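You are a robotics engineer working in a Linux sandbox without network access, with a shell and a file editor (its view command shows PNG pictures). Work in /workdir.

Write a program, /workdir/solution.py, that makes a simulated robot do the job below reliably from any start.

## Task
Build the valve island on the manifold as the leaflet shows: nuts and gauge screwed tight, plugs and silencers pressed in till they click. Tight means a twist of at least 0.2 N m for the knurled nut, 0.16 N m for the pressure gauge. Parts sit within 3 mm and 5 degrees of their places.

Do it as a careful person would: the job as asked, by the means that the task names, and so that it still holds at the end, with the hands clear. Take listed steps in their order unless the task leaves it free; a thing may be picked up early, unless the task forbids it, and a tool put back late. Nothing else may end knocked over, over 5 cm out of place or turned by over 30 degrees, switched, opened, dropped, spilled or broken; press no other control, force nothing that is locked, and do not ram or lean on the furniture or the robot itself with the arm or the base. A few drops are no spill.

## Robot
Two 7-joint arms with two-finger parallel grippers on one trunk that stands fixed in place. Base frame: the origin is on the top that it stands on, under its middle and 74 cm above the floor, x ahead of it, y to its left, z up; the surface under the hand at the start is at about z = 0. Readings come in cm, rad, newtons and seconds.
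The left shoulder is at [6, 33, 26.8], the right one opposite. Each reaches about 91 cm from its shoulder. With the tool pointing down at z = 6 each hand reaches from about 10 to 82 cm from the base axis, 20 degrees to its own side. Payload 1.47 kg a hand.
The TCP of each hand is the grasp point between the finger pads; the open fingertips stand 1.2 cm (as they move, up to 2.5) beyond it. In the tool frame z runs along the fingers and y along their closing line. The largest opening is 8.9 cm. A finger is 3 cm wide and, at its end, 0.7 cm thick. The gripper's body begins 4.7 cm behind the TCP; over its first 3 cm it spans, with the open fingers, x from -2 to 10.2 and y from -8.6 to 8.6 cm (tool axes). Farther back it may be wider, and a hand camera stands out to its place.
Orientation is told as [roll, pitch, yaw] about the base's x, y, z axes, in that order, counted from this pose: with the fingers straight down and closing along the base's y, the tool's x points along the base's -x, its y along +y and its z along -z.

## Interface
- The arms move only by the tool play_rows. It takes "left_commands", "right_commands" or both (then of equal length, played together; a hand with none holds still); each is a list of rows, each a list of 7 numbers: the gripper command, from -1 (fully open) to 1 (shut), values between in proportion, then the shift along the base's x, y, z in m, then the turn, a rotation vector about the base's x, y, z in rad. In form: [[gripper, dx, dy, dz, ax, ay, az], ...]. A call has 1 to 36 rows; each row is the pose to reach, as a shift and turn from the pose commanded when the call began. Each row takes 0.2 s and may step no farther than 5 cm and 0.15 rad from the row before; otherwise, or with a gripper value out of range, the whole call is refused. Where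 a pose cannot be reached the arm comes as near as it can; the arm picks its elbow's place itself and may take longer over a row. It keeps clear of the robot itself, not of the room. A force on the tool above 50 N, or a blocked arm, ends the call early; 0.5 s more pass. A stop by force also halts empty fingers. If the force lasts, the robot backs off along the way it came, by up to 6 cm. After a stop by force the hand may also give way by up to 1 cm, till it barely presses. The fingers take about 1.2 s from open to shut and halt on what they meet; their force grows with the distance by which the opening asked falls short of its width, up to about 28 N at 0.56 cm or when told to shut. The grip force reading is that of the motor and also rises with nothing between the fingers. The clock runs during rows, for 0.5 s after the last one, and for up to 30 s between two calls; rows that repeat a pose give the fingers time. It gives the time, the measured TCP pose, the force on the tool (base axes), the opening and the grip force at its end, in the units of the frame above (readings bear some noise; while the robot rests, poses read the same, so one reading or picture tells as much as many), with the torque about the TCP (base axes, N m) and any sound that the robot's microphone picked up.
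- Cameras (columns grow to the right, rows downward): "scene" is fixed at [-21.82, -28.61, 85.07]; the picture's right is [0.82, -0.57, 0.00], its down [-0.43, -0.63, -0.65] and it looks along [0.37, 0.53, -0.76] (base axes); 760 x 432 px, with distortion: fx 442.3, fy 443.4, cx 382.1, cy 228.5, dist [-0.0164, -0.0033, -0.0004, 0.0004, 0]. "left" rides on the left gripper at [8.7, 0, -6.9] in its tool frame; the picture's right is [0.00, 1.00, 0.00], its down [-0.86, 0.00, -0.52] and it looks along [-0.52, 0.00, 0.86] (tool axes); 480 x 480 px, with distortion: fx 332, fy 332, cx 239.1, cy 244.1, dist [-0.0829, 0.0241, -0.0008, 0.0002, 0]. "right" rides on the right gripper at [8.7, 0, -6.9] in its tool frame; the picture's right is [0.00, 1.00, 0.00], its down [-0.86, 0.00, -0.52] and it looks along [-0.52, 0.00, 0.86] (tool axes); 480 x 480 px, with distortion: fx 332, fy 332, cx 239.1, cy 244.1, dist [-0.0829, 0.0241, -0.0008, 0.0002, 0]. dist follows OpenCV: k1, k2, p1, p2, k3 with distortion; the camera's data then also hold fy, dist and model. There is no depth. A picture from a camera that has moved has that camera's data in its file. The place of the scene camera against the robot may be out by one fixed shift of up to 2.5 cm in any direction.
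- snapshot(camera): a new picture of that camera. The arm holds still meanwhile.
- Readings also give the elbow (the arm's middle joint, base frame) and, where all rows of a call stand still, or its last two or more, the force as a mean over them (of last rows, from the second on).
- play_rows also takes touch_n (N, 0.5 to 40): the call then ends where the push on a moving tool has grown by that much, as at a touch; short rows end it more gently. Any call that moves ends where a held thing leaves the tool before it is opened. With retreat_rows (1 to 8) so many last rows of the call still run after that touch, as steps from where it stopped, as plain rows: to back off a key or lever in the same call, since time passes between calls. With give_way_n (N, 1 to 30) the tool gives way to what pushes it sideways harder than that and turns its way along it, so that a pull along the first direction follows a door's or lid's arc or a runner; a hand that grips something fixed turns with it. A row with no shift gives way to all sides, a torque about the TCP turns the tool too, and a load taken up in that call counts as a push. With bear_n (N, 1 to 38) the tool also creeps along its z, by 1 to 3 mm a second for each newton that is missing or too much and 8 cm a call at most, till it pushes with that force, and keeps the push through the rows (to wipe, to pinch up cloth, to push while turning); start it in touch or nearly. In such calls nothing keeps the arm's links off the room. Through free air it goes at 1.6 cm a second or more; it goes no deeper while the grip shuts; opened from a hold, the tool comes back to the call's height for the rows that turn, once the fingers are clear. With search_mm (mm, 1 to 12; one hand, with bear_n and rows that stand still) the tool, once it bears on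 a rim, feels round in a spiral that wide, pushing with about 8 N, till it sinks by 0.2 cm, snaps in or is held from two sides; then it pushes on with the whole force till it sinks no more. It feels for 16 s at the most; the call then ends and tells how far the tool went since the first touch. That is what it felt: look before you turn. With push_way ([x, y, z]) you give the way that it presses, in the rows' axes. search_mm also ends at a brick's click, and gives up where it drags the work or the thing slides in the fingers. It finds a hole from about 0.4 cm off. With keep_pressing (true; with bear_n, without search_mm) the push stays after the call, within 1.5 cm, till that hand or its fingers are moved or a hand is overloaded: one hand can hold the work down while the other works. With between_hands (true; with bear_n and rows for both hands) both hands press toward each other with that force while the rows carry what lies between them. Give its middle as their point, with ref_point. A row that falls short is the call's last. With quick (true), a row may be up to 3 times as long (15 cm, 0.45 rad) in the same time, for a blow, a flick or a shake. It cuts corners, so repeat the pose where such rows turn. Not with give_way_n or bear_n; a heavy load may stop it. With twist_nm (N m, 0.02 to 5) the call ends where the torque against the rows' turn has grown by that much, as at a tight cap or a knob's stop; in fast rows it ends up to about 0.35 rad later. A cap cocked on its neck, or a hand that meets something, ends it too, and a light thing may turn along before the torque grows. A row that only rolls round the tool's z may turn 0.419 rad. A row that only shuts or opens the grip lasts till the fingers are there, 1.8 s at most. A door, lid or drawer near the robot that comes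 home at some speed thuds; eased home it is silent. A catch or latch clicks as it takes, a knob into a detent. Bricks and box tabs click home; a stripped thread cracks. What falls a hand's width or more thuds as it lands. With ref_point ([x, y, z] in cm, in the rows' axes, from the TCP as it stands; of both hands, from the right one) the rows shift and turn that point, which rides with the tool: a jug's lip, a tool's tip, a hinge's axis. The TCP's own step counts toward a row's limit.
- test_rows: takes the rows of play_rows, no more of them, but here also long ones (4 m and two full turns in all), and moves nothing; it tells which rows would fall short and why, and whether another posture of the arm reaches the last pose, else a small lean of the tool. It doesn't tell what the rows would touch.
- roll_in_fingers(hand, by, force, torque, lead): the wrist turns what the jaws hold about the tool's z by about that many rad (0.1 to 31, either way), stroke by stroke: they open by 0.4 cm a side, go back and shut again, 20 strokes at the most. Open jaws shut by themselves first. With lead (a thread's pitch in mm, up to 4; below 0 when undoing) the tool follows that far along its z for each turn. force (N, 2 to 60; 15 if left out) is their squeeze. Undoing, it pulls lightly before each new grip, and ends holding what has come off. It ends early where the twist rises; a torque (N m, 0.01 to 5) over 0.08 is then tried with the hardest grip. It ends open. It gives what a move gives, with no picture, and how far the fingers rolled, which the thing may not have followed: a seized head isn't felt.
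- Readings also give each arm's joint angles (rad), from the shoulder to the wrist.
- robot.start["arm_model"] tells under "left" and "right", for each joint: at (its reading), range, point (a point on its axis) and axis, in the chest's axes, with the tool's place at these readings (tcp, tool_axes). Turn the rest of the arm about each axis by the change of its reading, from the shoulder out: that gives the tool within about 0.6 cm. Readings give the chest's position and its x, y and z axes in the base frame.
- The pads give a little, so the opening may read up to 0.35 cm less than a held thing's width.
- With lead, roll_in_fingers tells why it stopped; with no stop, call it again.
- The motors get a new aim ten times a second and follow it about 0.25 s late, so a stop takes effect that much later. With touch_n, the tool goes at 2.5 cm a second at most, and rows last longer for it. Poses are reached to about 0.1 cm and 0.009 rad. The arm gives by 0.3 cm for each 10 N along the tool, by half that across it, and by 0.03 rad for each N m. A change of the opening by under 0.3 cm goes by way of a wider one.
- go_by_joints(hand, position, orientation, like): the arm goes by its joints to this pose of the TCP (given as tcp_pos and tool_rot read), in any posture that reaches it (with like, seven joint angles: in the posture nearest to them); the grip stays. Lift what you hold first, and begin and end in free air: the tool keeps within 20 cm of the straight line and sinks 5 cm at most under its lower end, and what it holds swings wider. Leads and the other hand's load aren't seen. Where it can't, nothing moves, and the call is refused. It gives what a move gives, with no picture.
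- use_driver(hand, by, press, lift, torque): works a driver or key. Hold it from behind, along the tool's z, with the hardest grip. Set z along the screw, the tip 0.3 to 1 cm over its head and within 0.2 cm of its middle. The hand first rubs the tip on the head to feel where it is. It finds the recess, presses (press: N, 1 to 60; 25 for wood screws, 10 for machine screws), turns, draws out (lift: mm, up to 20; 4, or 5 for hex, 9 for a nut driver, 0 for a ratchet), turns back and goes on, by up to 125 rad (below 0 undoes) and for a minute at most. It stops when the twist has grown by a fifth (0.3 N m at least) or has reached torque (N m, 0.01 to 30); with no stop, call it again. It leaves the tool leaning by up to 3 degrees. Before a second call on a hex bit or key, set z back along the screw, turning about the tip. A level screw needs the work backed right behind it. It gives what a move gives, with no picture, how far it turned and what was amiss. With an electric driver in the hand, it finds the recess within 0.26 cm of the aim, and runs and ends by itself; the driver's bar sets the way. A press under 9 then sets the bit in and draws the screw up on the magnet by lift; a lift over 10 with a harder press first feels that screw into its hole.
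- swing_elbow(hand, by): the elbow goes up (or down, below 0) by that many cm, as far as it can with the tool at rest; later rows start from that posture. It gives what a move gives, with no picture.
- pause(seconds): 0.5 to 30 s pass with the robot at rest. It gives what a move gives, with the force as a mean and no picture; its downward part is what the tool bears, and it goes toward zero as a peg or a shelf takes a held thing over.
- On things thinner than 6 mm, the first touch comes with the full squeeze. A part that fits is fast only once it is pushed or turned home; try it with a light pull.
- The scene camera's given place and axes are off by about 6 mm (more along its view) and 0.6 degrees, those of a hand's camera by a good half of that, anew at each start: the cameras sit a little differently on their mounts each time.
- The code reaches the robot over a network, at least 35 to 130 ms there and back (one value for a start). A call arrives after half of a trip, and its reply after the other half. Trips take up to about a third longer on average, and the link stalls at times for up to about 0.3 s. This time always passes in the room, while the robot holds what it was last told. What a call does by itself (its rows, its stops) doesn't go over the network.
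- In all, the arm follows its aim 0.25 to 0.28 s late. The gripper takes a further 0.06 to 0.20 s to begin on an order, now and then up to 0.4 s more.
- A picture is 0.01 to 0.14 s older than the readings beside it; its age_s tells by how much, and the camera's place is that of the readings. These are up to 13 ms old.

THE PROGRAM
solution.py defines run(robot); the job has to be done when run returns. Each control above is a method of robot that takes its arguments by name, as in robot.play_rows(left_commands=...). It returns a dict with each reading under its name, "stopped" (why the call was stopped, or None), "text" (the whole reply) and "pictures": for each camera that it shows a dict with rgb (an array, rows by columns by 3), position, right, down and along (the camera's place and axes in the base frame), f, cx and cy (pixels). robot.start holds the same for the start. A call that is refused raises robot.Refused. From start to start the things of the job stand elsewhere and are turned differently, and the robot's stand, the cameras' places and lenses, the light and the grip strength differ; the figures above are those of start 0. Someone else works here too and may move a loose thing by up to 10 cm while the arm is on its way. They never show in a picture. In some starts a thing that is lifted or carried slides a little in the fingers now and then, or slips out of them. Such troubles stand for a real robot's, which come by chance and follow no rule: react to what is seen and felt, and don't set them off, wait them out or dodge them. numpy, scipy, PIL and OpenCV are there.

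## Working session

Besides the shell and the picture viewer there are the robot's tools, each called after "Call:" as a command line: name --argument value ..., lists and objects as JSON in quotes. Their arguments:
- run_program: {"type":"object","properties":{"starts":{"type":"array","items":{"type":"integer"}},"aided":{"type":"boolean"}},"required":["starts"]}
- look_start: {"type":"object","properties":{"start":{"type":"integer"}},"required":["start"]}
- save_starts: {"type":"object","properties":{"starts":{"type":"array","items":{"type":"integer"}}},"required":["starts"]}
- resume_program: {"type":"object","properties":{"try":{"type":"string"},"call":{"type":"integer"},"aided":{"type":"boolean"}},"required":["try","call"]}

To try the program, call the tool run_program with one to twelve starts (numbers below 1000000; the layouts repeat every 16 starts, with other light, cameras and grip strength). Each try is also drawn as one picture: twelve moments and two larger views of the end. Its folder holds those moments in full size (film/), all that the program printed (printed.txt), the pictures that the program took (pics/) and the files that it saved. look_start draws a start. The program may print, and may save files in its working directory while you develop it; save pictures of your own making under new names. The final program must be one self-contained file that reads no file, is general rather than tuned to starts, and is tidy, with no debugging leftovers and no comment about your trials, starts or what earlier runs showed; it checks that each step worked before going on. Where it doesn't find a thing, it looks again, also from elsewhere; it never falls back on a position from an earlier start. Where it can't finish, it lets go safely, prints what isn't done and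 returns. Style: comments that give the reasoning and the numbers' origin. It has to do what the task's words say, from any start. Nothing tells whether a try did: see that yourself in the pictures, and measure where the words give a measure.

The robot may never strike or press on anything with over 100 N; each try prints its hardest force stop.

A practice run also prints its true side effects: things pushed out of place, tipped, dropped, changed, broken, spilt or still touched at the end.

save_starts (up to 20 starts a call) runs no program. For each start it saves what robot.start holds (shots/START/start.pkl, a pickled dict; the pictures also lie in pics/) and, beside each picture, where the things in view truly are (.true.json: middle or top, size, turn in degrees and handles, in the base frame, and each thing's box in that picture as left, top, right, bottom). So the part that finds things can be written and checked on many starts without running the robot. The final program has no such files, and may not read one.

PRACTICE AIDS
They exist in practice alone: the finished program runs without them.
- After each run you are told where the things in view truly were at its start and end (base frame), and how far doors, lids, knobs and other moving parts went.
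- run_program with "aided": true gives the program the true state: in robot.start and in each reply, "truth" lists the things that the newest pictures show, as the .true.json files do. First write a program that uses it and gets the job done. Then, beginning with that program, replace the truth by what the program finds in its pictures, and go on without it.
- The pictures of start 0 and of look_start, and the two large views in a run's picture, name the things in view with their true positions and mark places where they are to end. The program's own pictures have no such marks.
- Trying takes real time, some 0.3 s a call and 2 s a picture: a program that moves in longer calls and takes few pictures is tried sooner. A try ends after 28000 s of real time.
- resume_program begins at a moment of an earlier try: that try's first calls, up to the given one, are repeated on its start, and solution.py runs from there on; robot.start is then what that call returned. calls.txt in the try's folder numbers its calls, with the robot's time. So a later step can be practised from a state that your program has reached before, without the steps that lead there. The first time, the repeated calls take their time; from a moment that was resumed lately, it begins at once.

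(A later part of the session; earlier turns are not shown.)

```bash
cd /workdir; cat dev/src/80_handling*
```

```text
# --------------------------------------------------------------------------------------
# Taking parts and putting them in
# --------------------------------------------------------------------------------------
TIGHT = {NUT: 0.2, GAUGE: 0.16}  # N m, as the task says
CLICKS = (PLUG, SILENCER)


class Seat:
    """A part's place on the manifold.

    The part meets the rim of its hole or the top of its stud `depth` cm above that place, and is
    surely in once it has sunk by `entry` more: about half of what it sinks without force.
    """

    def __init__(self, name, kind, pose, depth, entry):
        self.name, self.kind, self.pose, self.depth, self.entry = name, kind, pose, depth, entry
        # A thread is best started with the tool upright, which can turn it at once.
        self.site = Site(same_poses(kind, pose), depth + 0.7, 4.0, lean_cost=2.0 if kind in TIGHT else 0.5)
        self.part = None  # what is in it,
        self.suspect = False  # whether working on that has gone wrong,
        self.fast = False  # whether it has been felt to be home, clicked or tight,
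        self.done = False  # and whether it has then been found in its place


def approach(hand, access):
    """Travels to where an access begins, with the fingers as it wants them."""
    hand.other.park()
    if hand.held is None:
        hand.grip(min(access.opening, hand.asked))
    if effort(hand.joints - access.joints) > 0.05:
        hand.travel(access.joints)
    if hand.held is None:
        hand.grip(access.opening)


def withdraw(hand, way):
    """Goes back out along a way, straight up at first."""
    rise = way[1][2, 3] - hand.aim[2, 3]
    if rise > 0.1:
        hand.nudge(rise * Z, step=min(0.4 * rise + 0.3, 1.5))
    if hand.line(way[-1]):
        raise Trouble("the hand stopped on its way out")


def fit_held(picture, shape, pose):
    """Fits a held part's edges with no more freedom than a grasp's and the camera's errors need.

    The camera lies between the planes of the pads, so the fingers hide nothing of the part.
    """
    across, closing, along = picture.tool[:3, :3].T
    freedom = np.array([(*0.06 * across, 0, 0, 0), (*0.1 * closing, 0, 0, 0), (*0.05 * along, 0, 0, 0),
                        (0, 0, 0, *0.01 * closing), (0, 0, 0, *0.01 * along)])
    return fit_edges(shape, pose, [picture], freedom, reaches=(4, 2.5, 1.5, 1.5))


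def squared(hold, faces):
    """A hold with the faces drawn in between the pads and squared to them."""
    _, axis, _, middle = (hold @ faces.pose)[:3].T
    return shift(-middle[1] * Y) @ turn_about(middle, np.cross(axis, Y * np.sign(axis[1]))) @ hold


def take(hand, part, plan):
    """Grips a part, sees that it is between the fingers as planned, and lifts it."""
    access, faces = plan.accesses[0], plan.faces
    try:
        for pose, step in ((access.way[1], 0.5), (access.way[0], 0.3)):
            if hand.line(pose, step=step, touch_n=6):
                raise Trouble(f"the fingers met something on their way to the {part.kind.name}")
        hand.settle(access.way[0])
        hand.grip(0.0)
        if not -0.4 < hand.opening - faces.width < 0.3:
            raise Trouble(f"the fingers shut to {hand.opening:.1f} cm on the {part.kind.name}")
        hold = squared(inverse(hand.pose) @ access.place, faces)
        picture = hand.snapshot("grip")
        pose, support = fit_held(picture, part.kind.shape, hand.pose @ hold)
        log('   gripped', part.kind.name, 'support %.2f' % support, *difference(inverse(hand.pose) @ pose, hold), log_truth(part, picture, hand.pose @ hold))  #DBG
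        # The same doubt three times over comes from the light rather than from the part.
        if support < 0.42 and hand.refusals < 2:
            hand.refusals += 1
            raise Trouble(f"the {part.kind.name} is not between the fingers as it should be")
        hand.held, hand.faces, hand.hold, hand.sure, hand.refusals = part, faces, hold, True, 0
        hand.cell.room.parts.remove(part)
    except Trouble:
        hand.grip(access.opening)
        part.sharpness = min(part.sharpness, SHARP / 2)
        raise
    finally:
        withdraw(hand, access.way)


def let_go(hand, opening):
    """Opens the fingers and tells the room where the part is."""
    part, hand.held = hand.held, None
    part.pose = hand.pose @ hand.hold
    hand.cell.room.parts.append(part)
    hand.grip(opening)
    return part


def follow_slip(hand):
    """Sees whether the held part has slid or tipped between the pads, and if so notes its hold.

    One picture hardly tells a shift along the line of sight, so slips count by how likely they
    are: weight pulls a part down and tips it about the pads, but doesn't push it aside.
    """
    picture, shape = hand.snapshot("hold"), hand.held.kind.shape
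    known, (_, closing, _, pads) = hand.pose @ hand.hold, hand.pose[:3].T
    slips = np.array(list(itertools.product(np.arange(-1, 7) * 0.25, *[np.arange(-3, 4) * 0.3] * 2)))
    doubts = 0.08 + np.abs(slips) @ (0.03, 0.4, 0.12) + 0.1 * (slips[:, 0] < 0)
    found, best = known, fit_held(picture, shape, known)[1]
    log('   hold', hand.held.kind.name, 'support %.2f' % best, log_truth(hand.held, picture, known))  #DBG
    for doubt, (drop, aside, tip) in sorted(zip(doubts, slips), key=lambda slip: slip[0]):
        if 0.85 - doubt < best:  # no picture bears out more of the edges than that
            break
        guess = shift(aside * np.cross(closing, Z) - drop * Z) @ turn_about(pads, tip / shape.radius * closing)
        pose, support = fit_held(picture, shape, guess @ known)
        if support - doubt > best and support > 0.5:
            found, best = pose, support - doubt
    if found is not known:
        hand.hold = squared(inverse(hand.pose) @ fit_held(picture, shape, found)[0], hand.faces)
        log('   SLIP', 'merit %.2f' % best, *difference(hand.pose @ hand.hold, known), log_truth(hand.held, picture, hand.pose @ hand.hold))  #DBG
    return found is not known


def set_down(hand, access):
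    """Sets the held part on the open table, where whatever it touches first is the table."""
    try:
        if not hand.line(access.way[1], step=0.5, touch_n=6):
            hand.line(moved(access.way[0], -0.8 * Z), step=0.12, touch_n=2.5)
        part = let_go(hand, access.opening)
        part.pose, part.sharpness = moved(part.pose, (access.place - part.pose)[2, 3] * Z), SHARP / 2
        part.moves, part.in_the_way = part.moves + 1, False
    finally:
        withdraw(hand, access.way)


class Insertion:
    """Putting the held part into its seat, by feel."""

    # Holes take in what comes within 0.15 cm, so taps this far apart leave no gap. The first
    # figure is along the pads, where a part's place is least sure.
    TAPS = sorted([(radius * math.cos(angle), radius * math.sin(angle))
                   for radius, count in ((0, 1), (0.2, 6), (0.4, 10))
                   for angle in np.arange(count) * math.tau / count],
                  key=lambda tap: math.hypot(tap[0], 1.4 * tap[1]))

    def __init__(self, hand, seat, access):
        self.hand, self.seat, self.access = hand, seat, access
        self.clicked = False

    @property
    def height(self):
        """How far the part stands above its place, if it has not slid in the fingers."""
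        return (self.hand.pose @ self.hand.hold)[2, 3] - self.seat.pose[2, 3]

    def sink(self, to, force, step=0.12):
        """Lowers the part to a height, or till it bears. The robot stops 0.25 s late, which at
        0.12 cm a row adds some 4 N. Returns whether it bore."""
        stopped = self.hand.nudge((to - self.height) * Z, step=step, touch_n=force)
        self.clicked |= bool(re.search(r"heard:.*(snap|click)", self.hand.cell.reply["text"]))
        log('      height', self.height, 'clicked' * self.clicked)  #DBG
        return bool(stopped)

    def run(self):
        hand, seat = self.hand, self.seat
        try:
            self.find_entry()
            if seat.kind in TIGHT:
                self.start_thread()
            else:
                seat.fast = self.click() if seat.kind in CLICKS else self.slide()
            seat.part = let_go(hand, self.access.opening)
            seat.part.pose, seat.part.fitted = seat.pose, True
        except Trouble:
            hand.sure = False
            raise
        finally:
            withdraw(hand, self.access.way)

    def find_entry(self):
        """Taps round the seat till the part sinks in. A part that hangs lower than thought meets
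        the rim early, so the highest touch counts as the rim."""
        hand, seat = self.hand, self.seat
        home, rim, heights = self.access.place @ inverse(hand.hold), seat.depth, {}
        closing = home[:3, 1] * (1, 1, 0)

        def tap(along, aside):
            above = moved(home, along * np.cross(closing, Z) + aside * closing + (rim + 0.4) * Z)
            if not hand.line(above, step=0.5, touch_n=6):
                hand.settle(above)
                self.sink(max(seat.depth - 2 * seat.entry - 0.2, -0.3), 8 if seat.kind in CLICKS else 4)
            return self.height

        for offset in self.TAPS:
            heights[offset] = tap(*offset)
            rim = max(rim, heights[offset])
            if rim > seat.depth + 1.0:
                raise Trouble(f"something is in the way over the place of the {seat.name}")
            deepest = min(heights, key=heights.get)
            if deepest != offset and heights[deepest] < min(rim - seat.entry, heights[offset] - 0.1):
                hand.nudge((rim + 0.4 - self.height) * Z)
                heights[deepest] = tap(*deepest)
            if self.height < rim - seat.entry:
                return
            hand.nudge((rim + 0.4 - self.height) * Z)
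        raise Trouble(f"the {seat.name} finds no way in")

    def give_way(self):
        """Lets the stud, which now guides the part, have its way with the tool."""
        hand = self.hand
        hand.line(moved(hand.aim, (hand.pose - hand.aim)[:3, 3] * (1, 1, 0)))

    def slide(self):
        """Down the stud, and onto the pin that holds the part straight."""
        hand = self.hand
        stud = apply(self.seat.pose, self.seat.kind.shape.prisms[1].base)
        for _ in range(4):
            if not self.sink(1.0, 14, step=0.5):
                break
            self.give_way()
        for yaw in (0, 0, 0.025, -0.05, 0.075, -0.1, 0.05):  # half a degree is 0.04 cm at the pin
            if yaw:
                hand.line(shift(0.2 * Z) @ turn_about(stud, yaw * Z) @ hand.aim, step=0.2)
            bore = self.sink(-0.5, 10, step=0.15)
            if self.height < 0.15:
                return bore and self.height > -0.2
            self.give_way()
        if self.height > 0.9:
            raise Trouble(f"the {self.seat.name} sticks {self.height:.1f} cm above its place")
        return False

    def click(self):
        """Pushes the part past its catch, which takes up to 15 N; the pads slip at about 20 N."""
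        if not self.clicked or self.height > 0.13:
            self.sink(-0.6, 15)
        if abs(self.height) > 0.15:
            return False
        if not self.clicked:  # a click may go unheard: a light pull tells
            self.clicked = bool(self.hand.nudge(0.5 * Z, step=0.07, touch_n=3)) and self.height < 0.2
            self.sink(-0.3, 5)
        return self.clicked

    def start_thread(self):
        """Turns the part under a light push, as far as there is room, before it is let go."""
        hand, axis = self.hand, self.seat.pose[:3, 3]
        poses = np.array([turn_about(axis, -angle * Z) @ hand.aim for angle in np.arange(1, 13) * 0.125])
        joints, solids, count = hand.joints, hand.surroundings(), 0
        balls = hand_balls(self.access.opening)
        for pose in poses:
            (joints,), (valid,) = hand.arm.solve(pose[None], seed=joints)
            if not valid or abs(joints[6]) > 2.6 or hand.slack(joints[None], solids, balls)[0] < 0.1:
                break
            count += 1
        if count:
            hand.play([(0.0, moved(pose, -0.1 * Z)) for pose in poses[:count]], twist_nm=0.2)
            turned = turn_about(axis, difference(hand.aim, self.access.way[0])[1] * Z)
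            self.access = self.access._replace(way=turned @ self.access.way)


def plan_upright(cell, seat, point, width, opening, spans):
    """A hand, and its access with the fingers straight down to a point in a seat's frame, from
    which it can roll clockwise by one of these numbers of sixteenths of half a turn."""
    rolls = turn(Z, -np.arange(32) * math.pi / 16)
    tools = seat.pose @ shift(point) @ rolls @ FINGERS_DOWN @ shift(-fingertip(width) * Z)
    ways = Site(None, 3.5, 4.0).ways(tools)
    slack = way_slack(ways, width, opening, cell.room.solids([seat.part]), 0.05)
    best = (np.inf, None, None, 0)
    for hand, posture in itertools.product(cell.hands, POSTURES):
        costs, joints = arm_costs(hand, ways, [posture])
        costs = np.where(slack > 0.05, costs + 1.2 * np.maximum(0.5 - slack, 0), np.inf)
        for begin, span in itertools.product(range(32), spans):
            index = (begin + np.arange(span + 1)) % 32
            cost = costs[index].max() + (24 / span if span else 0)  # short strokes take longer
            if cost < best[0] and np.abs(np.diff(joints[index], axis=0)).max(initial=0) < 0.5:
                best = (cost, hand, Access(cost, seat.pose, ways[:, begin], joints[begin], opening), span)
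    if best[1] is None:
        raise Trouble(f"no hand gets at the {seat.name} from above")
    log('   upright', best[1].name, 'cost', best[0], 'span', best[3], best[2].joints)  #DBG
    return best[1:]


def press(cell, seat):
    """Presses on a seat's part with the shut fingertips, hard enough for a catch if it has one.
    Returns by how much its top then stands too high."""
    # Valves and coils are pressed over the pin that they sit on, clear of their stud.
    shape = seat.kind.shape
    point = (-1.7, 0, shape.prisms[0].length) if shape.radius > 3.5 else (0, 0, shape.corners[:, 2].max())
    hand, access, _ = plan_upright(cell, seat, point, 0.0, 0.0, [0])
    approach(hand, access)
    try:
        if not hand.line(moved(access.way[0], 1.7 * Z), step=0.5, touch_n=6):
            hand.settle(hand.aim)
            hand.line(moved(access.way[0], -1.2 * Z), step=0.15, touch_n=4 if seat.kind in TIGHT else 20)
        log('   pressed', seat.name, hand.pose[2, 3] - access.way[0][2, 3])  #DBG
        return hand.pose[2, 3] - access.way[0][2, 3]
    finally:
        withdraw(hand, access.way)


class Screwing:
    """Running a nut or the gauge down its thread, stroke by stroke, and tightening it."""

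    def __init__(self, cell, seat):
        self.seat, self.tight = seat, TIGHT[seat.kind]
        faces = FACES[seat.kind][0]
        # The pads are long enough to cover the part all the way down its thread.
        tips = (0, 0, 0.45 if seat.kind is NUT else 1.9)
        self.hand, self.access, span = plan_upright(cell, seat, tips, faces.width, faces.width + 0.9,
                                                    (16, 12, 8, 6, 4))
        self.width = faces.width
        self.stroke = 0.985 * span * math.pi / 16  # just short of half a turn at the most
        self.angle = self.turned = 0.0

    def poses(self, to, step):
        """The tool's poses from here to an angle of the stroke. Going forward it sinks a little
        faster than the thread does, so as to keep a light push on it."""
        angles = np.linspace(self.angle, to, math.ceil(abs(to - self.angle) / step) + 1)
        return [moved(self.centre, -0.03 * angle * Z, -angle * Z) for angle in (*angles[1:], to)]

    def turn(self, to, step, **options):
        """Turns the part on to an angle of the stroke. Returns whether that was cut short."""
        stopped = self.hand.play([(0.0, pose) for pose in self.poses(to, step)], **options)
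        if stopped:
            halfway = moved(self.centre, spin=-self.stroke / 2 * Z)
            to = self.stroke / 2 - difference(self.hand.aim, halfway)[1][2]
        self.angle, self.turned = to, self.turned + to - self.angle
        return bool(stopped)

    def regrip(self):
        """Opens, rolls back to the stroke's beginning and shuts."""
        hand = self.hand
        back = [(self.access.opening, pose) for pose in [hand.aim] * 2 + self.poses(0.0, 0.4)]
        if hand.play(back * bool(self.angle) + [(0.0, self.centre)] * 2):
            raise Trouble(f"the fingers met something round the {self.seat.name}")
        self.angle = 0.0
        if abs(hand.opening - self.width) > 0.4:
            raise Trouble(f"the fingers shut to {hand.opening:.1f} cm on the {self.seat.name}")

    def tighten(self):
        """Turns on in small steps and reads the twist at rest. Returns the most that it held for
        two steps; that is all the pads can give once they ride over the nut's corners, which they
        do every eighth of a turn."""
        twists, most = [], 0.0
        while most < 1.5 * self.tight and len(twists) < 22:
            if self.angle > self.stroke - 0.05:
                self.regrip()
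            self.turn(self.angle + 0.05, 0.06)
            twists.append(self.hand.reading("torque")[2])
            most = max(most, np.mean(twists[-2:]) if len(twists) > 1 else 0)
        log('   twists', np.array(twists), 'most', most, 'turned', self.turned)  #DBG
        return most

    def run(self):
        """Returns True once the part is tight, or False if the arm has to come anew first."""
        hand, access = self.hand, self.access
        approach(hand, access)
        try:
            if hand.line(access.way[0], step=0.5, touch_n=6):
                raise Trouble(f"the fingers met something on their way to the {self.seat.name}")
            hand.settle(access.way[0])
            self.centre = hand.aim
            # The threads take 41 and 25 rad. The gauge's wide drum doesn't slip in the pads, so
            # it is turned slowly enough for a stop to come in time.
            while self.turned < 60:
                self.regrip()
                if self.turned and abs(hand.joints[2] - access.joints[2]) > 0.6:
                    return False  # the robot has let the elbow wander
                if self.turn(self.stroke, 0.4 if self.seat.kind is NUT else 0.22, twist_nm=0.13):
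                    if self.tighten() > 1.1 * self.tight:
                        return True
            raise Trouble(f"the {self.seat.name} turns without getting tight")
        finally:
            hand.grip(access.opening)
            way = access.way.copy()
            way[:, :3, :3] = hand.aim[:3, :3]
            withdraw(hand, way)
```

```bash
cd /workdir; cat dev/src/85_job* dev/src/90_run* dev/src/60_survey*
```

```text
# --------------------------------------------------------------------------------------
# The job
# --------------------------------------------------------------------------------------
def leaflet_seats(manifold):
    """The 19 places in the leaflet's order; stations count from the silencers' end."""
    valves = (BLUE_VALVE, GOLD_VALVE, GOLD_VALVE, BLUE_VALVE)
    # Each layer of a station: its kinds, its x and z, and the seat's depth and entry.
    layers = ((valves, 0.0, MANIFOLD_TOP, 7.0, 0.7), ((COIL,) * 4, 0.2, 5.8, 4.0, 0.7),
              ((NUT,) * 4, STUD_X, 8.6, 1.1, 0.3), ((PLUG,) * 4, -2.2, 7.82, 0.78, 0.2))
    seats = [Seat(f"{kind.name} of station {number}", kind, manifold @ flat(x, y, z), *heights)
             for kinds, x, z, *heights in layers
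             for number, (kind, y) in enumerate(zip(kinds, STATIONS), 1)]
    seats += [Seat(f"{name} silencer", SILENCER, manifold @ flat(*hole, 1.42), 1.38, 0.5)
              for name, hole in zip(("far", "near"), SILENCER_HOLES)]
    return seats + [Seat("gauge", GAUGE, manifold @ flat(*GAUGE_HOLE, 1.7), 1.1, 0.3)]


def pick_site(part):
    return Site(same_poses(part.kind, part.pose), 1.2, 7.0, margins=(1.2, 0.6))


class Job:
    def __init__(self, cell):
        self.cell, self.room = cell, cell.room
        self.seats = leaflet_seats(cell.room.manifold)
        self.views = []  # (hand, point, picture) of the last close looks

    def build(self):
        self.mark_hemmed_in()
        for seat in self.seats:
            self.fill(seat)

    def fill(self, seat):
        """Takes one step after another from how things stand, till the seat's part is in place."""
        troubles = []
        log('SEAT', seat.name)  #DBG
        for _ in range(80):
            try:
                holder = next((hand for hand in self.cell.hands if hand.held is not None), None)
                if self.cell.lost:
                    self.recover(seat, *self.cell.lost.pop())
                elif holder is not None:
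                    self.deliver(holder, seat)
                elif seat.part is None:
                    self.fetch(seat)
                else:
                    self.finish(seat)
            except Trouble as trouble:
                troubles.append(trouble)
                log('TROUBLE', trouble)  #DBG
            if seat.done:
                return
            if len(troubles) > 14:
                break
        raise Trouble(f"gave up on the {seat.name}" + "".join(f": {last}" for last in troubles[-1:]))

    def put_away(self):
        """Sets down whatever the hands still hold."""
        for hand in self.cell.hands:
            hand.sure = False
            for _ in range(4):
                with contextlib.suppress(Trouble):
                    if hand.held is not None:
                        self.deliver(hand, self.seats[0])

    # ---- choosing ----

    def mark_hemmed_in(self):
        """Marks the parts that the growing island would put out of reach before their turn."""
        for part in self.room.parts:
            turn_comes = [seat.kind for seat in self.seats].index(part.kind)
            if turn_comes > 1 and np.abs(apply(inverse(self.room.manifold), part.middle)[0]) < 16:
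                solids = self.room.solids(self.room.parts)
                island = [seat.kind.solid(seat.pose, 0.15) for seat in self.seats[:turn_comes + 3]]
                now, later = (plan_grasp(self.cell.hands, part.kind, grasps_for(part.kind),
                                         [pick_site(part)], solids + more).cost for more in ([], island))
                part.in_the_way = later > max(now + 2, 7)
                log('   hemmed', part.kind.name, part.middle, now, later, part.in_the_way)  #DBG

    def spot(self, hand, seat, kind, rest):
        """A site on the open table where this hand can leave a part for a hand that can fit it."""
        def off_best_reach(points, hand):
            return np.maximum(np.abs(np.linalg.norm(points - hand.arm.foot, axis=-1) - 43) - 8, 0)

        points = np.mgrid[10:62:2, -80:80:2, 1:2].reshape(3, -1).T
        points = points[self.room.on_table(points, 8)]
        free = np.min([solid.distance(points) for solid in self.room.solids() + COLUMNS
                       if solid.high[2] > 0.5], 0)
        fitter = min(self.cell.hands, key=lambda hand: off_best_reach(seat.pose[:3, 3], hand))
        merit = np.minimum(free, 10) - 0.25 * (off_best_reach(points, hand) + off_best_reach(points, fitter))
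        merit[free < kind.shape.radius + 0.5] = -np.inf
        places = []
        for _ in range(3):
            point = points[merit.argmax()]
            merit[np.linalg.norm(points - point, axis=1) < 8] = -np.inf
            for yaw in kind.yaws(rest, 8):
                pose = turn(Z, yaw) @ rest
                pose = moved(pose, (point - apply(pose, kind.shape.middle)) * (1, 1, 0))
                places.append(same_poses(kind, pose))
        return Site(np.concatenate(places), 1.2, 7.0)

    def plan(self, hands, part, seat):
        """How to get a part, loose or held, to its seat; and whether that goes directly.

        If not, it is first set down in the open: upright if it can be, or else on end, from where
        a leaning grasp rights it, or else as it lies.
        """
        kind, solids = part.kind, self.room.solids([part])
        if hands[0].held is part:
            sites = []
            grasps = Grasps([inverse(hands[0].hold)], [hands[0].faces], [0], [0], leeway=-0.08)
        else:
            sites = [pick_site(part)]
            grasps = grasps_for(kind)
        best = direct = NO_PLAN
        if kind is seat.kind and (hands[0].sure or sites):
            best = direct = plan_grasp(hands, kind, grasps, sites + [seat.site], solids)
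        lying = max(kind.rests, key=lambda rest: rest[2, :3] @ part.pose[2, :3])
        for (extra, rest), hand in itertools.product(zip((9, 12, 18), kind.rests[:2] + [lying]), hands):
            extra += 8 * part.moves
            if extra < best.cost:
                plan = plan_grasp([hand], kind, grasps, sites + [self.spot(hand, seat, kind, rest)], solids)
                if plan.cost + extra < best.cost:
                    best = plan._replace(cost=plan.cost + extra)
        log('   plan', kind.name, part.middle, 'tilt %.0f' % math.degrees(tilt_of(part.pose)), 'sharp %.0f' % part.sharpness, 'direct' if best is direct else 'RESTAGE', log_plan(best))  #DBG
        return best, best is direct

    # ---- looking ----

    def look_at(self, point, distance, afresh=()):
        """Pictures a place with the hand that is better placed for it."""
        hands = sorted(self.cell.hands, key=lambda hand: abs(np.linalg.norm(point - hand.arm.foot) - 38))
        for hand in hands:
            try:
                picture = hand.view(point, distance, leans=(-0.3, 0, -0.54, -0.8, 0.3, -1.1),
                                    unlike=self.last_views(hand, point), why="look")
            except Trouble:
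                if hand is hands[-1]:
                    raise
            else:
                self.views = self.views[-2:] + [(hand, point, picture)]
                self.room.observe(picture, afresh)
                return picture

    def last_views(self, hand, point):
        return [picture for other, place, picture in self.views
                if other is hand and np.linalg.norm(place - point) < 3]

    def look_closely(self, part):
        """Looks at a part from up to three sides till it shows sharply; else it isn't there."""
        for distance in (17, 20, 24):
            self.look_at(part.middle, distance, [part])
            if part not in self.room.parts or part.sharpness >= SHARP:
                return
        self.room.parts.remove(part)

    def loose(self, kind):
        return [part for part in self.room.parts if part.kind is kind and not part.fitted]

    def search(self, kind):
        for _, picture in self.cell.sweep():
            self.room.observe(picture)
            if self.loose(kind):
                return
        raise Trouble(f"no loose {kind.name} is to be seen")

    # ---- the steps ----

    def fetch(self, seat):
        """Goes for the part that is easiest to bring to a seat, and takes it if it is as expected."""
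        parts = [part for part in self.room.parts if part.in_the_way] or self.loose(seat.kind)
        if not parts:
            return self.search(seat.kind)
        options = []
        for part in sorted(parts, key=lambda part: (-part.moves, tilt_of(part.pose), -part.sharpness)):
            options.append((*self.plan(self.cell.hands, part, seat), part))
            if options[-1][0].cost < 3.5:
                break
        plan, direct, part = min(options, key=lambda option: option[0].cost)
        if not direct or plan is NO_PLAN:
            blurred = [part for part in parts if part.sharpness < SHARP]
            if blurred:
                return self.look_closely(blurred[0])
        if plan is NO_PLAN:
            part.in_the_way = False
            raise Trouble(f"no hand gets at a {part.kind.name}")

        hand = plan.hand
        approach(hand, plan.accesses[0])
        picture = hand.look("hover")
        self.room.observe(picture, [part])
        log('   seen', part in self.room.parts, 'sharp %.0f' % part.sharpness, log_truth(part, picture))  #DBG
        if part not in self.room.parts:
            return self.look_at(part.middle, 34)  # it can't have been moved far
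        if part.sharpness < SHARP:
            return self.look_closely(part)
        plan, _ = self.plan([hand], part, seat)
        if plan is not NO_PLAN:
            access = plan.accesses[0]
            by, spin = difference(access.way[-1], hand.aim)
            if (np.linalg.norm(by) < 2.5 and np.linalg.norm(spin) < 0.3
                    and np.abs(access.joints - hand.joints).max() < 0.5):
                hand.grip(access.opening)
                hand.line(access.way[-1])
                take(hand, part, plan)

    def deliver(self, hand, seat):
        """Brings the held part to its seat, or to where it can be taken better."""
        plan, direct = self.plan([hand], hand.held, seat)
        if plan is NO_PLAN:
            raise Trouble(f"there is no place for the {hand.held.kind.name} as it is held")
        access = plan.accesses[0]
        approach(hand, access)
        if not direct:
            set_down(hand, access)
        elif not follow_slip(hand):
            Insertion(hand, seat, access).run()

    def recover(self, seat, kind, point):
        """Looks for a part that has got away. It may have dropped into its seat."""
        known = len(self.loose(kind))
        for distance in (30, 40, 52):
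            picture = self.look_at(point * (1, 1, 0), distance)
            if len(self.loose(kind)) > known:
                return
            if kind is seat.kind and np.linalg.norm((point - seat.pose[:3, 3])[:2]) < 5:
                if self.shows(seat, picture, 0.7):
                    seat.part = Part(kind, seat.pose)
                    seat.part.fitted = seat.suspect = True
                    return self.room.parts.append(seat.part)

    @staticmethod
    def shows(seat, picture, within):
        """Whether a picture shows a seat's part within so many cm of its place."""
        freedom = np.diag([0.1, 0.1, 0.3, 0.02, 0.02, 0.03])
        pose, support = fit_edges(seat.kind.shape, seat.pose, [picture], freedom, reaches=(8, 5, 3, 2, 2))
        by, spin = difference(pose, seat.pose)
        log('   SEATED', seat.name, 'support %.2f' % support, by, spin, log_truth(Part(seat.kind, seat.pose), picture))  #DBG
        return support > 0.42 and np.linalg.norm(by) < within and np.linalg.norm(spin) < 0.07

    def finish(self, seat):
        """One step toward a part that is fast in its seat and known to be in its place. Where a
        picture doesn't show that, the fingertips have the last word."""
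        hand = min(self.cell.hands, key=lambda hand: hand.parked)
        if seat.fast and self.shows(seat, hand.look("seated"), 0.27):
            seat.done = True
        elif seat.kind in TIGHT and not seat.fast and not seat.suspect:
            seat.suspect = True
            seat.fast = Screwing(self.cell, seat).run()
            seat.suspect = False
        else:
            self.feel(seat)

    def feel(self, seat):
        """Presses on a seat's part and acts on the height at which that stands."""
        height, part = press(self.cell, seat), seat.part
        seat.done = abs(height) < 0.12 and (seat.fast or seat.kind not in TIGHT)
        if seat.done:
            return
        seat.fast = seat.suspect = False
        if height < -0.3:
            seat.part = None
            self.room.parts.remove(part)
            self.cell.lost.append((seat.kind, seat.pose[:3, 3]))
        elif seat.kind not in TIGHT or height > seat.depth - seat.entry:
            # It is taken out to be put in anew.
            site = Site(same_poses(seat.kind, moved(seat.pose, height * Z)), seat.site.rise - height, 4.0)
            plan = plan_grasp(self.cell.hands, seat.kind, grasps_for(seat.kind), [site, seat.site],
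                              self.room.solids([part]))
            if plan is not NO_PLAN:
                approach(plan.hand, plan.accesses[0])
                take(plan.hand, part, plan)
                seat.part, part.fitted = None, False
        raise Trouble(f"the top of the {seat.name} was {height:.1f} cm off its height")


def run(robot):
    cell, job = Cell(robot), None
    pickle.dump(dict(robot.start), open('start.pkl', 'wb'))  #DBG
    try:
        cell.survey()
        R = cell.room; pickle.dump((R.manifold, R.plate, R.leaflet, R.low, R.high, R.right_limit, {h.name: h.mount for h in cell.hands}), open('room.pkl', 'wb')); log('SURVEY', [sum(p.kind is k for p in R.parts) for k in KINDS])  #DBG
        job = Job(cell)
        job.build()
        print("The valve island is built.")
    except (Trouble, robot.Refused) as trouble:
        undone = [seat.name for seat in job.seats if not seat.done] if job else ["all of it"]
        print(f"Stopped, {trouble}. Not done: {', '.join(undone)}.")
        if job:
            job.put_away()
    except Exception: log(traceback.format_exc()); print(traceback.format_exc()[-600:])  #DBG
    for hand in cell.hands:
        with contextlib.suppress(Trouble):
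            hand.park()
    print("done", job and sum(seat.done for seat in job.seats), cell.reply["time"])  #DBG
# --------------------------------------------------------------------------------------
# Looking round
# --------------------------------------------------------------------------------------
# From 52 cm a camera takes in 70 cm of the table, so these points (for the left hand; mirrored
# for the right one) cover all that the arms reach, most of it twice.
LOOKOUTS = np.array([(38, 22, 0), (34, 58, 0), (20, 8, 0)], float)
OVERVIEW_HEIGHT = 52.0


class Cell:
    """The robot with its two hands, and the room round it."""

    def __init__(self, robot):
        self.robot, self.reply = robot, robot.start
        self.hands = self.left, self.right = Hand(self, "left"), Hand(self, "right")
        # A wall may stand close on the right: count on no more room there than the arm takes
        # now, or takes when it is drawn in (13.5 cm from its foot).
        arm = self.right.arm
        taken = (arm.centres(self.right.joints[None])[0, :, 1] - arm.ball[:, 3]).min()
        self.room = Room(min(taken, arm.foot[1] - 13.5))
        self.sweeps = 0
        self.lost = []  # the kind of each part that has gone astray, and where that was noticed

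    def take(self, reply):
        self.reply = reply
        return reply

    def sweep(self):
        """Pictures the whole table, each time from other places. Yields (hand, picture)."""
        stray = np.array([math.sin(2.4 * self.sweeps), math.sin(1.7 * self.sweeps), 0]) * 11
        self.sweeps += 1
        for hand in sorted(self.hands, key=lambda hand: (hand.parked, hand.arm.side)):
            for lookout in LOOKOUTS * (1, hand.arm.side, 1):
                try:
                    picture = hand.view(lookout + stray, OVERVIEW_HEIGHT, why="over")
                except Trouble:
                    log('no view', traceback.format_exc()[-150:])  #DBG
                    continue
                self.room.map_table(picture)
                yield hand, picture

    def survey(self):
        """Finds the table, the fixed things and the parts, and calibrates the cameras."""
        room = self.room
        for hand in self.hands:
            if hand.pose[2, 3] < 34:  # up over whatever may stand about
                hand.nudge((0, 0, 35 - hand.pose[2, 3]), touch_n=8)
        for hand in sorted(self.hands, key=lambda hand: -hand.pose[1, 3] * hand.arm.side):
            hand.park()

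        views, sightings = [], []
        for _ in range(3):
            for hand, picture in self.sweep():
                views.append((hand, picture))
                found = find_ports(picture)
                log('   ports', None if found is None else (len(found[1]), log_pose(found[0])))  #DBG
                if found is not None:
                    sightings.append((found[0], (hand.name, picture, *found[1:])))
            if sightings:
                self.calibrate(sightings, views)
                self.find_fixtures(views)
            if all(pose is not None for pose in (room.manifold, room.plate, room.leaflet)):
                break
        if room.manifold is None or room.leaflet is None:
            raise Trouble("the manifold or the leaflet is not to be seen")

        # Only pictures from near and far together tell a camera's shift from its tilt.
        for hand in sorted(self.hands, key=lambda hand: hand.parked):
            good = []
            for attempt in range(8):
                point = apply(room.manifold, (0, 2 * (-1) ** attempt, MANIFOLD_TOP))
                distance = (29, 18, 22, 18)[len(good)] + attempt - len(good)
                picture = hand.view(point, distance, unlike=good, why="cal")
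                views.append((hand, picture))
                found = ports_near(picture, room.manifold) if good else find_ports(picture)
                log('   ports', None if found is None else (len(found[1]), log_pose(found[0])))  #DBG
                if found is not None and agree(found[0], room.manifold):
                    sightings.append((found[0], (hand.name, picture, *found[1:])))
                    good.append(picture)
                    self.calibrate(sightings, views)
                if len(good) == 4:
                    break
        if self.calibrate(sightings, views) > 0.4:
            raise Trouble("the pictures of the manifold do not agree")
        self.find_fixtures(views)
        for hand, picture in views:
            hand.balance(picture)
            room.observe(picture)

    def calibrate(self, sightings, views):
        """Settles the manifold's pose and the cameras' mounts on the sightings that agree."""
        groups = [[other for other in sightings if agree(pose, other[0])] for pose, _ in sightings]
        group = max(groups, key=lambda group: sum(len(ports) for _, (_, _, ports, _) in group))
        self.room.manifold, mounts, misfit = calibrate(
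            group[-1][0], {hand.name: hand.mount for hand in self.hands}, [seen for _, seen in group])
        for hand in self.hands:
            hand.mount = mounts[hand.name]
        for hand, picture in views:
            picture.pose = picture.tool @ hand.mount
        log('calibrated', len(group), 'of', len(sightings), log_pose(self.room.manifold), 'misfit', misfit, [h.mount[:3, 3] for h in self.hands])  #DBG
        return misfit

    def find_fixtures(self, views):
        room, pictures = self.room, [picture for _, picture in views]
        # The leaflet faces the robot to be read; the plate is the same either way round.
        for name, shape, yaws in (("leaflet", LEAFLET_SHAPE, np.arange(-0.8, 0.81, 0.1)),
                                  ("plate", PLATE_SHAPE, np.arange(0, math.pi, 0.13))):
            pose = getattr(room, name)
            if pose is None:
                pose = find_fixture(shape, yaws, [room.evidence(picture) for picture in pictures])
            else:
                pose = fit_edges(shape, pose, pictures)[0]
            setattr(room, name, pose)
            log(name, None if pose is None else log_pose(pose))  #DBG


def agree(pose, other):
    """Whether two poses are as near as cameras that sit up to 1 cm off would see one thing."""
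    by, spin = difference(pose, other)
    return np.linalg.norm(by) < 2.0 and np.linalg.norm(spin) < 0.06
```

```bash
cd /workdir; cat dev/src/40_room* dev/src/30_picture* dev/src/35_kinds*
```

```text
# --------------------------------------------------------------------------------------
# What is known of the room
# --------------------------------------------------------------------------------------
MAP_LOW, MAP_HIGH = np.array([-8, -110]), np.array([110, 110])  # the map has cells of 1 cm
SHARP = 10.0  # pixels to the cm that tell a part's ends apart and place it well enough to grasp


class Room:
    """The table, the fixed things on it and the parts, as the pictures have shown them."""

    def __init__(self, right_limit):
        self.bare = np.zeros(MAP_HIGH - MAP_LOW, bool)  # cells seen to be table
        self.low, self.high = np.array([0.0, -40.0]), np.array([62.0, 40.0])  # round the arms' feet
        self.right_limit = right_limit
        self.manifold = self.plate = self.leaflet = None
        self.parts = []

    def on_table(self, points, margin=0.0):
        return ((points[..., :2] > self.low + margin) & (points[..., :2] < self.high - margin)).all(-1)

    def map_table(self, picture):
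        """Widens the known table by what a picture shows of it."""
        pixels, _ = picture.level_view(MAP_LOW, MAP_HIGH, 0, 1)
        like = (np.abs(picture.colours) < (0.5, 0.06, 0.035)).all(-1).astype(np.uint8)
        cells = (sample(like, np.round(pixels)) > 0) & picture.shows(pixels)
        self.bare |= ndimage.binary_opening(cells, np.ones((5, 5)))
        # The floor has the table's colour, so take the edge that several lines across agree on.
        for axis, lines in enumerate((self.bare.T, self.bare)):
            lines = lines[lines.sum(1) > 15]
            if len(lines):
                first, last = lines.argmax(1), lines.shape[1] - 1 - lines[:, ::-1].argmax(1)
                self.low[axis] = min(self.low[axis], MAP_LOW[axis] + np.percentile(first, 35))
                self.high[axis] = max(self.high[axis], MAP_LOW[axis] + np.percentile(last, 65))

    def solids(self, without=()):
        """What the arms have to keep clear of. Walls may stand at the far and the right edge."""
        solids = FIXED_BODY + [
            Solid.between((-99, -200, -9), (200, 200, 0), 0.12),
            Solid.between((self.high[0], -200, 0), (200, 200, 200), 1.0),
            Solid.between((-99, -200, 0), (200, min(self.right_limit, self.low[1]), 200), 0.0)]
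        if self.leaflet is None:  # the tallest thing, 26 cm, may still be anywhere
            return solids + [Solid.between((20, -200, 0), (200, 200, 28), 0.0),
                             Solid.between((-99, -200, 0), (20, 200, 12), 0.0)]
        solids += [Solid.between((0, -21.3, 0), (8, 21.3, 30.2), 0.7, self.leaflet @ CARD),
                   Solid.between((8, -21.3, 0), (19.3, 21.3, 14), 0.7, self.leaflet),
                   Solid.between((0, -21.3, 0), (19.3, 21.3, 0.2), 0.7, self.leaflet)]
        if self.plate is not None:  # pins stand 0.6 cm out of it
            solids.append(Solid.between((-9.5, -10.5, 0), (9.5, 10.5, PLATE_TOP + 0.55), 0.12, self.plate))
        if self.manifold is not None:
            solids += [Solid.between((-5.2, -18, 0), (5.2, 17.6, MANIFOLD_TOP), 0.12, self.manifold),
                       Solid.between((-1.9, -20.4, 0), (1.9, 20, 1.1), 0.15, self.manifold)]
            solids += [Solid.between((STUD_X - 0.4, y - 0.4, 0), (STUD_X + 0.4, y + 0.4, STUD_TOP), 0.15,
                                     self.manifold, cylinder=True) for y in STATIONS]
        return solids + [part.solid() for part in self.parts if part not in without]

    def expected(self, picture, parts=(), hidden=()):
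        """The material that each pixel should show with these parts; unknown on hidden fixtures."""
        canvas = np.where(self.on_table(picture.ground(), 1.5), MATERIAL["table"], UNKNOWN)
        canvas = canvas.astype(np.uint8).repeat(4, 0).repeat(4, 1)
        for shape, pose in ((LEAFLET_SHAPE, self.leaflet), (PLATE_SHAPE, self.plate),
                            (MANIFOLD_SHAPE, self.manifold)):
            if pose is not None:
                values = [UNKNOWN] * len(shape.prisms) if shape in hidden else shape.materials
                shape.paint(canvas, pose, picture, values)
        for part in parts:  # with a rim of 3 pixels for its blur and the error of its pose
            cover = np.zeros_like(canvas)
            part.kind.shape.paint(cover, part.pose, picture, [1] * len(part.kind.shape.prisms))
            canvas[cv2.dilate(cover, np.ones((7, 7))) > 0] = UNKNOWN
        return canvas

    def evidence(self, picture, without=()):
        """Evidence for parts other than the known ones, or for those left out."""
        parts = [part for part in self.parts if part not in without]
        return Evidence(picture, self.expected(picture, parts, (LEAFLET_SHAPE, MANIFOLD_SHAPE)))

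    def levels(self, picture, pixel):
        """The heights on which something that shows at a pixel may lie."""
        if self.plate is None:
            return [0.0]
        inside = -np.max(np.abs(apply(inverse(self.plate), picture.on_level(pixel, 3.0))[:2]) - (9.5, 10.5))
        return [PLATE_TOP] * bool(inside > -1.5) + [0.0] * bool(inside < 2.0)

    def fits_in(self, part, without=None):
        """Whether a part would lie clear of the fixed things and the other parts."""
        inner = part.middle + 0.6 * (apply(part.pose, part.kind.shape.corners) - part.middle)
        inner[:, 2] = part.middle[2]
        return all((solid.distance(inner) + solid.gap).min() > 0 for solid in self.solids([without])
                   if solid.half[2] < 50)

    def observe(self, picture, afresh=()):
        """Brings the loose parts up to date with a picture: any of them may have been moved."""
        for part in [part for part in self.parts if not part.fitted]:
            pixel, density = picture.project(part.middle), picture.scale_at(part.middle)
            if np.abs(pixel - picture.centre).max() > 240:
                continue
            evidence = self.evidence(picture, [part])
            _, mean, share = evidence.score(part.kind.shape, part.pose)
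            doubtful = (share > 0.6 and mean < part.kind.contrast
                        and fit_edges(part.kind.shape, part.pose, [picture])[1] < 0.45)
            if share > 0.6 and (part in afresh or doubtful or density * share ** 3 > 1.3 * part.sharpness):
                found = evidence.identify(pixel, self.levels(picture, pixel), expected=part)
                if found is not None and found.kind is part.kind and self.fits_in(found, part):
                    elsewhere = np.linalg.norm(found.middle - part.middle) > 0.4
                    if elsewhere or doubtful or found.sharpness > min(part.sharpness, SHARP):
                        part.pose, part.sharpness = found.pose, found.sharpness
                        part.quality = found.quality  #DBG
                elif doubtful or found is not None and found.sharpness > part.sharpness:
                    log('   gone', part.kind.name, part.middle, mean, share, found and found.kind.name)  #DBG
                    self.parts.remove(part)

        tried, evidence = [], self.evidence(picture)
        size = 1 / picture.scale_at(picture.on_level(picture.centre, 2.0))
        while len(tried) < 30:
            pixel = next((pixel for pixel in evidence.surprises(size)
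                          if all(np.linalg.norm(pixel - other) * size > 1.0 for other in tried)), None)
            if pixel is None:
                break
            tried.append(pixel)
            found = evidence.identify(pixel, self.levels(picture, pixel))
            if found is not None and self.fits_in(found):
                log('   new', found.kind.name, found.middle, log_pose(found.pose)[-22:], np.array(found.quality), found.sharpness)  #DBG
                self.parts.append(found)
                evidence = self.evidence(picture)


# --------------------------------------------------------------------------------------
# Pictures
# --------------------------------------------------------------------------------------
# Logarithms of red, green and blue to lightness, yellowness and greenness.
OPPONENTS = np.array([[1 / 3, 1, -0.5], [1 / 3, 0, 1], [1 / 3, -1, -0.5]], np.float32)

# The corners of a solid that just encloses the ball of radius 1.
BALL = 1.13 * unit([corner for corner in itertools.product((-1, 0, 1), repeat=3) if any(corner)])


def camera_pose(data):
    pose = frame(data["right"], data["down"], data["along"], data["position"])
    pose[:3, :3] = Rotation.from_matrix(pose[:3, :3]).as_matrix()
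    return pose


def sample(image, pixels):
    """An image's values between its pixels."""
    pixels = np.asarray(pixels, np.float32)
    rows = pixels if pixels.ndim == 3 else pixels.reshape(1, -1, 2)
    values = cv2.remap(image, rows, None, cv2.INTER_LINEAR, borderMode=cv2.BORDER_REPLICATE)
    return values.reshape(pixels.shape[:-1] + image.shape[2:])


class Picture:
    """A hand camera's picture with its pose and lens, and the pixels that the robot leaves clear."""

    def __init__(self, data, tool, mount):
        self.rgb, self.tool, self.pose = data["rgb"], tool, tool @ mount
        self.focal = np.array([data["f"], data.get("fy", data["f"])])
        self.centre = np.array([data["cx"], data["cy"]])
        self.distortion = np.array(data.get("dist", np.zeros(5)), float)
        self.clear = np.zeros(self.rgb.shape[:2], np.uint8)
        self.clear[2:-30, 2:-2] = 1  # the gripper's body shows in the last rows
        # In logarithms a contrast is the same in light and in shade; the 20 keeps grain down.
        self.tones = np.log(self.rgb.astype(np.float32) + 20)

    @property
    def eye(self):
        return self.pose[:3, 3]

    def project(self, points):
        """Pixels of points in the base frame; far outside the picture for those behind it."""
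        own = (np.asarray(points) - self.eye) @ self.pose[:3, :3]
        depth = np.maximum(own[..., 2], 1e-3)
        x, y = own[..., 0] / depth, own[..., 1] / depth
        r2 = np.minimum(x * x + y * y, 2.0)  # the lens formula folds back beyond the picture
        k1, k2, p1, p2, k3 = self.distortion
        radial = 1 + r2 * (k1 + r2 * (k2 + r2 * k3))
        bent = np.stack([x * radial + 2 * p1 * x * y + p2 * (r2 + 2 * x * x),
                         y * radial + 2 * p2 * x * y + p1 * (r2 + 2 * y * y)], -1)
        return np.clip(self.centre + self.focal * bent, -2e4, 2e4)

    def on_level(self, pixels, height):
        """Where the rays through these pixels meet a level plane."""
        pixels = np.asarray(pixels, float)
        lens = np.array([[self.focal[0], 0, self.centre[0]], [0, self.focal[1], self.centre[1]],
                         [0, 0, 1]])
        straight = cv2.undistortPoints(pixels.reshape(-1, 1, 2), lens, self.distortion)[:, 0]
        rays = np.column_stack([straight, np.ones(len(straight))]) @ self.pose[:3, :3].T
        points = self.eye + rays * ((height - self.eye[2]) / np.minimum(rays[:, 2:], -1e-3))
        return points.reshape(pixels.shape[:-1] + (3,))

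    def ground(self):
        """For each fourth pixel, the point of the table's plane that it looks at."""
        height, width = self.clear.shape
        return self.on_level(np.dstack(np.meshgrid(np.arange(2, width, 4), np.arange(2, height, 4))), 0)

    def level_view(self, low, high, height, step):
        """Pixels that show a grid (x down, y across) on a level plane, and the grid's points."""
        x, y = np.meshgrid(*(np.arange(a, b, step) for a, b in zip(low, high)), indexing="ij")
        points = np.stack([x, y, np.full_like(x, height)], -1).astype(np.float32)
        return self.project(points), points

    def shows(self, pixels):
        return sample(self.clear, pixels) > 0

    def scale_at(self, point):
        """Pixels to the cm at a point."""
        return self.focal[0] / max((point - self.eye) @ self.pose[:3, 2], 1.0)

    def hide(self, balls):
        """Marks the pixels behind some balls (rows of x, y, z and radius) as not clear."""
        corners = balls[:, None, :3] + balls[:, None, 3:] * BALL
        depths = (corners - self.eye) @ self.pose[:3, 2]
        for outline, depth in zip(self.project(corners), depths):
            if (depth > 1.0).sum() > 13:
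                hull = cv2.convexHull(np.round(outline[depth > 1.0]).astype(np.int32))
                cv2.fillConvexPoly(self.clear, hull, 0)

    def balance(self, expected, last):
        """Takes all colours relative to the table's nearby, which rids them of the camera's
        cast and exposure and of broad shadows, and rates them as each material.

        `expected` tells what each pixel should show. Returns the table's colour; where too
        little of it shows, that is the `last` one of this camera.
        """
        colours = cv2.GaussianBlur(self.tones, (0, 0), 0.7) @ OPPONENTS
        on_table, on_plate = ((expected == MATERIAL[name]) & (self.clear > 0) for name in ("table", "plate"))
        table = last
        if on_table.mean() > 0.04 or last is None:
            # The table is the yellowest of the broad surfaces: close in on it from that side.
            chosen = colours[on_table if on_table.any() else ~on_table][::16]
            table = chosen[np.argsort(chosen[:, 1])[int(0.7 * len(chosen))]]
            for _ in range(4):
                table = np.median(chosen[np.abs(chosen - table)[:, 1] < 0.07], 0)
        self.colours = colours - local_colour(colours, on_table, table)
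        self.costs = np.dstack([material_cost(self.colours, name) for name in MATERIALS])
        self.costs[..., MATERIAL["table"]] = ground_cost(self.colours)
        if on_plate.sum() > 400:  # a nut is often only a little lighter than the plate next to it
            plate = local_colour(colours, on_plate, np.median(colours[on_plate], 0))
            self.costs[..., MATERIAL["plate"]] = ground_cost(colours - plate)
        return table


# --------------------------------------------------------------------------------------
# The parts
# --------------------------------------------------------------------------------------
def leaning(angle):
    """Which way is down, in its own frame, for a part that has tipped toward its x."""
    return math.sin(angle) * X - math.cos(angle) * Z


class Kind:
    """A kind of part: its looks, and the ways in which it can lie (upright first, then on end)."""

    def __init__(self, name, shape, count, downs, round_=False, contrast=1.0):
        self.name, self.shape, self.count, self.round = name, shape, count, round_
        self.contrast = contrast  # how well its colours stand out, as against the other kinds'
        self.rests = []
        for down in [-Z] + downs:
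            pose = np.eye(4)
            pose[:3, :3] = Rotation.align_vectors([-Z], [down])[0].as_matrix()
            self.rests.append(shift((0, 0, -apply(pose, shape.corners)[:, 2].min())) @ pose)
        self.guesses = [turn(Z, self.yaws(rest, 24)) @ rest for rest in self.rests]
        low, size = shape.corners.min(0), np.ptp(shape.corners, axis=0)
        counts = np.ceil(size / 1.8).astype(int)
        centres = low + (np.indices(counts).reshape(3, -1).T + 0.5) * size / counts
        self.balls = np.insert(centres, 3, 0.4 * np.linalg.norm(size / counts), axis=1)

    def yaws(self, pose, count):
        """Turns about the vertical that make a difference to a part that lies like this."""
        return [0.0] if self.round and abs(pose[2, 2]) > 0.99 else np.arange(count) * math.tau / count

    def solid(self, pose, gap):
        corners = self.shape.corners
        return Solid.between(corners.min(0), corners.max(0), gap, pose, cylinder=self.round)


BLUE_VALVE, GOLD_VALVE = (Kind(f"{colour} valve", valve_shape(colour), 2, [X, Y, -Y, leaning(-3.03)])
                          for colour in ("blue", "gold"))
COIL = Kind("coil", COIL_SHAPE, 4, [X, Y, -Y, -X, Z])
GAUGE = Kind("gauge", GAUGE_SHAPE, 1, [X, Z, leaning(0.92)], round_=True)
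PLUG = Kind("plug", PLUG_SHAPE, 4, [X, Y, -Y, Z, -X, leaning(-0.63), leaning(0.75)])
SILENCER = Kind("silencer", SILENCER_SHAPE, 2, [X, Z], round_=True)
NUT = Kind("nut", NUT_SHAPE, 4, [X, Z], round_=True, contrast=0.3)
KINDS = (BLUE_VALVE, GOLD_VALVE, COIL, GAUGE, PLUG, SILENCER, NUT)


class Part:
    """A part where it was last seen or left."""

    def __init__(self, kind, pose, sharpness=0.0):
        self.kind, self.pose = kind, pose
        self.sharpness = sharpness  # pixels to the cm of the picture that the pose comes from
        self.fitted = False
        self.moves = 0  # how often it has been set down elsewhere
        self.in_the_way = False  # whether it has to be moved before the building goes on

    @property
    def middle(self):
        return apply(self.pose, self.kind.shape.middle)

    def solid(self):
        """A pose is good to about three pixels."""
        return self.kind.solid(self.pose, 0.15 if self.fitted else min(3 / max(self.sharpness, 1), 0.6))
```

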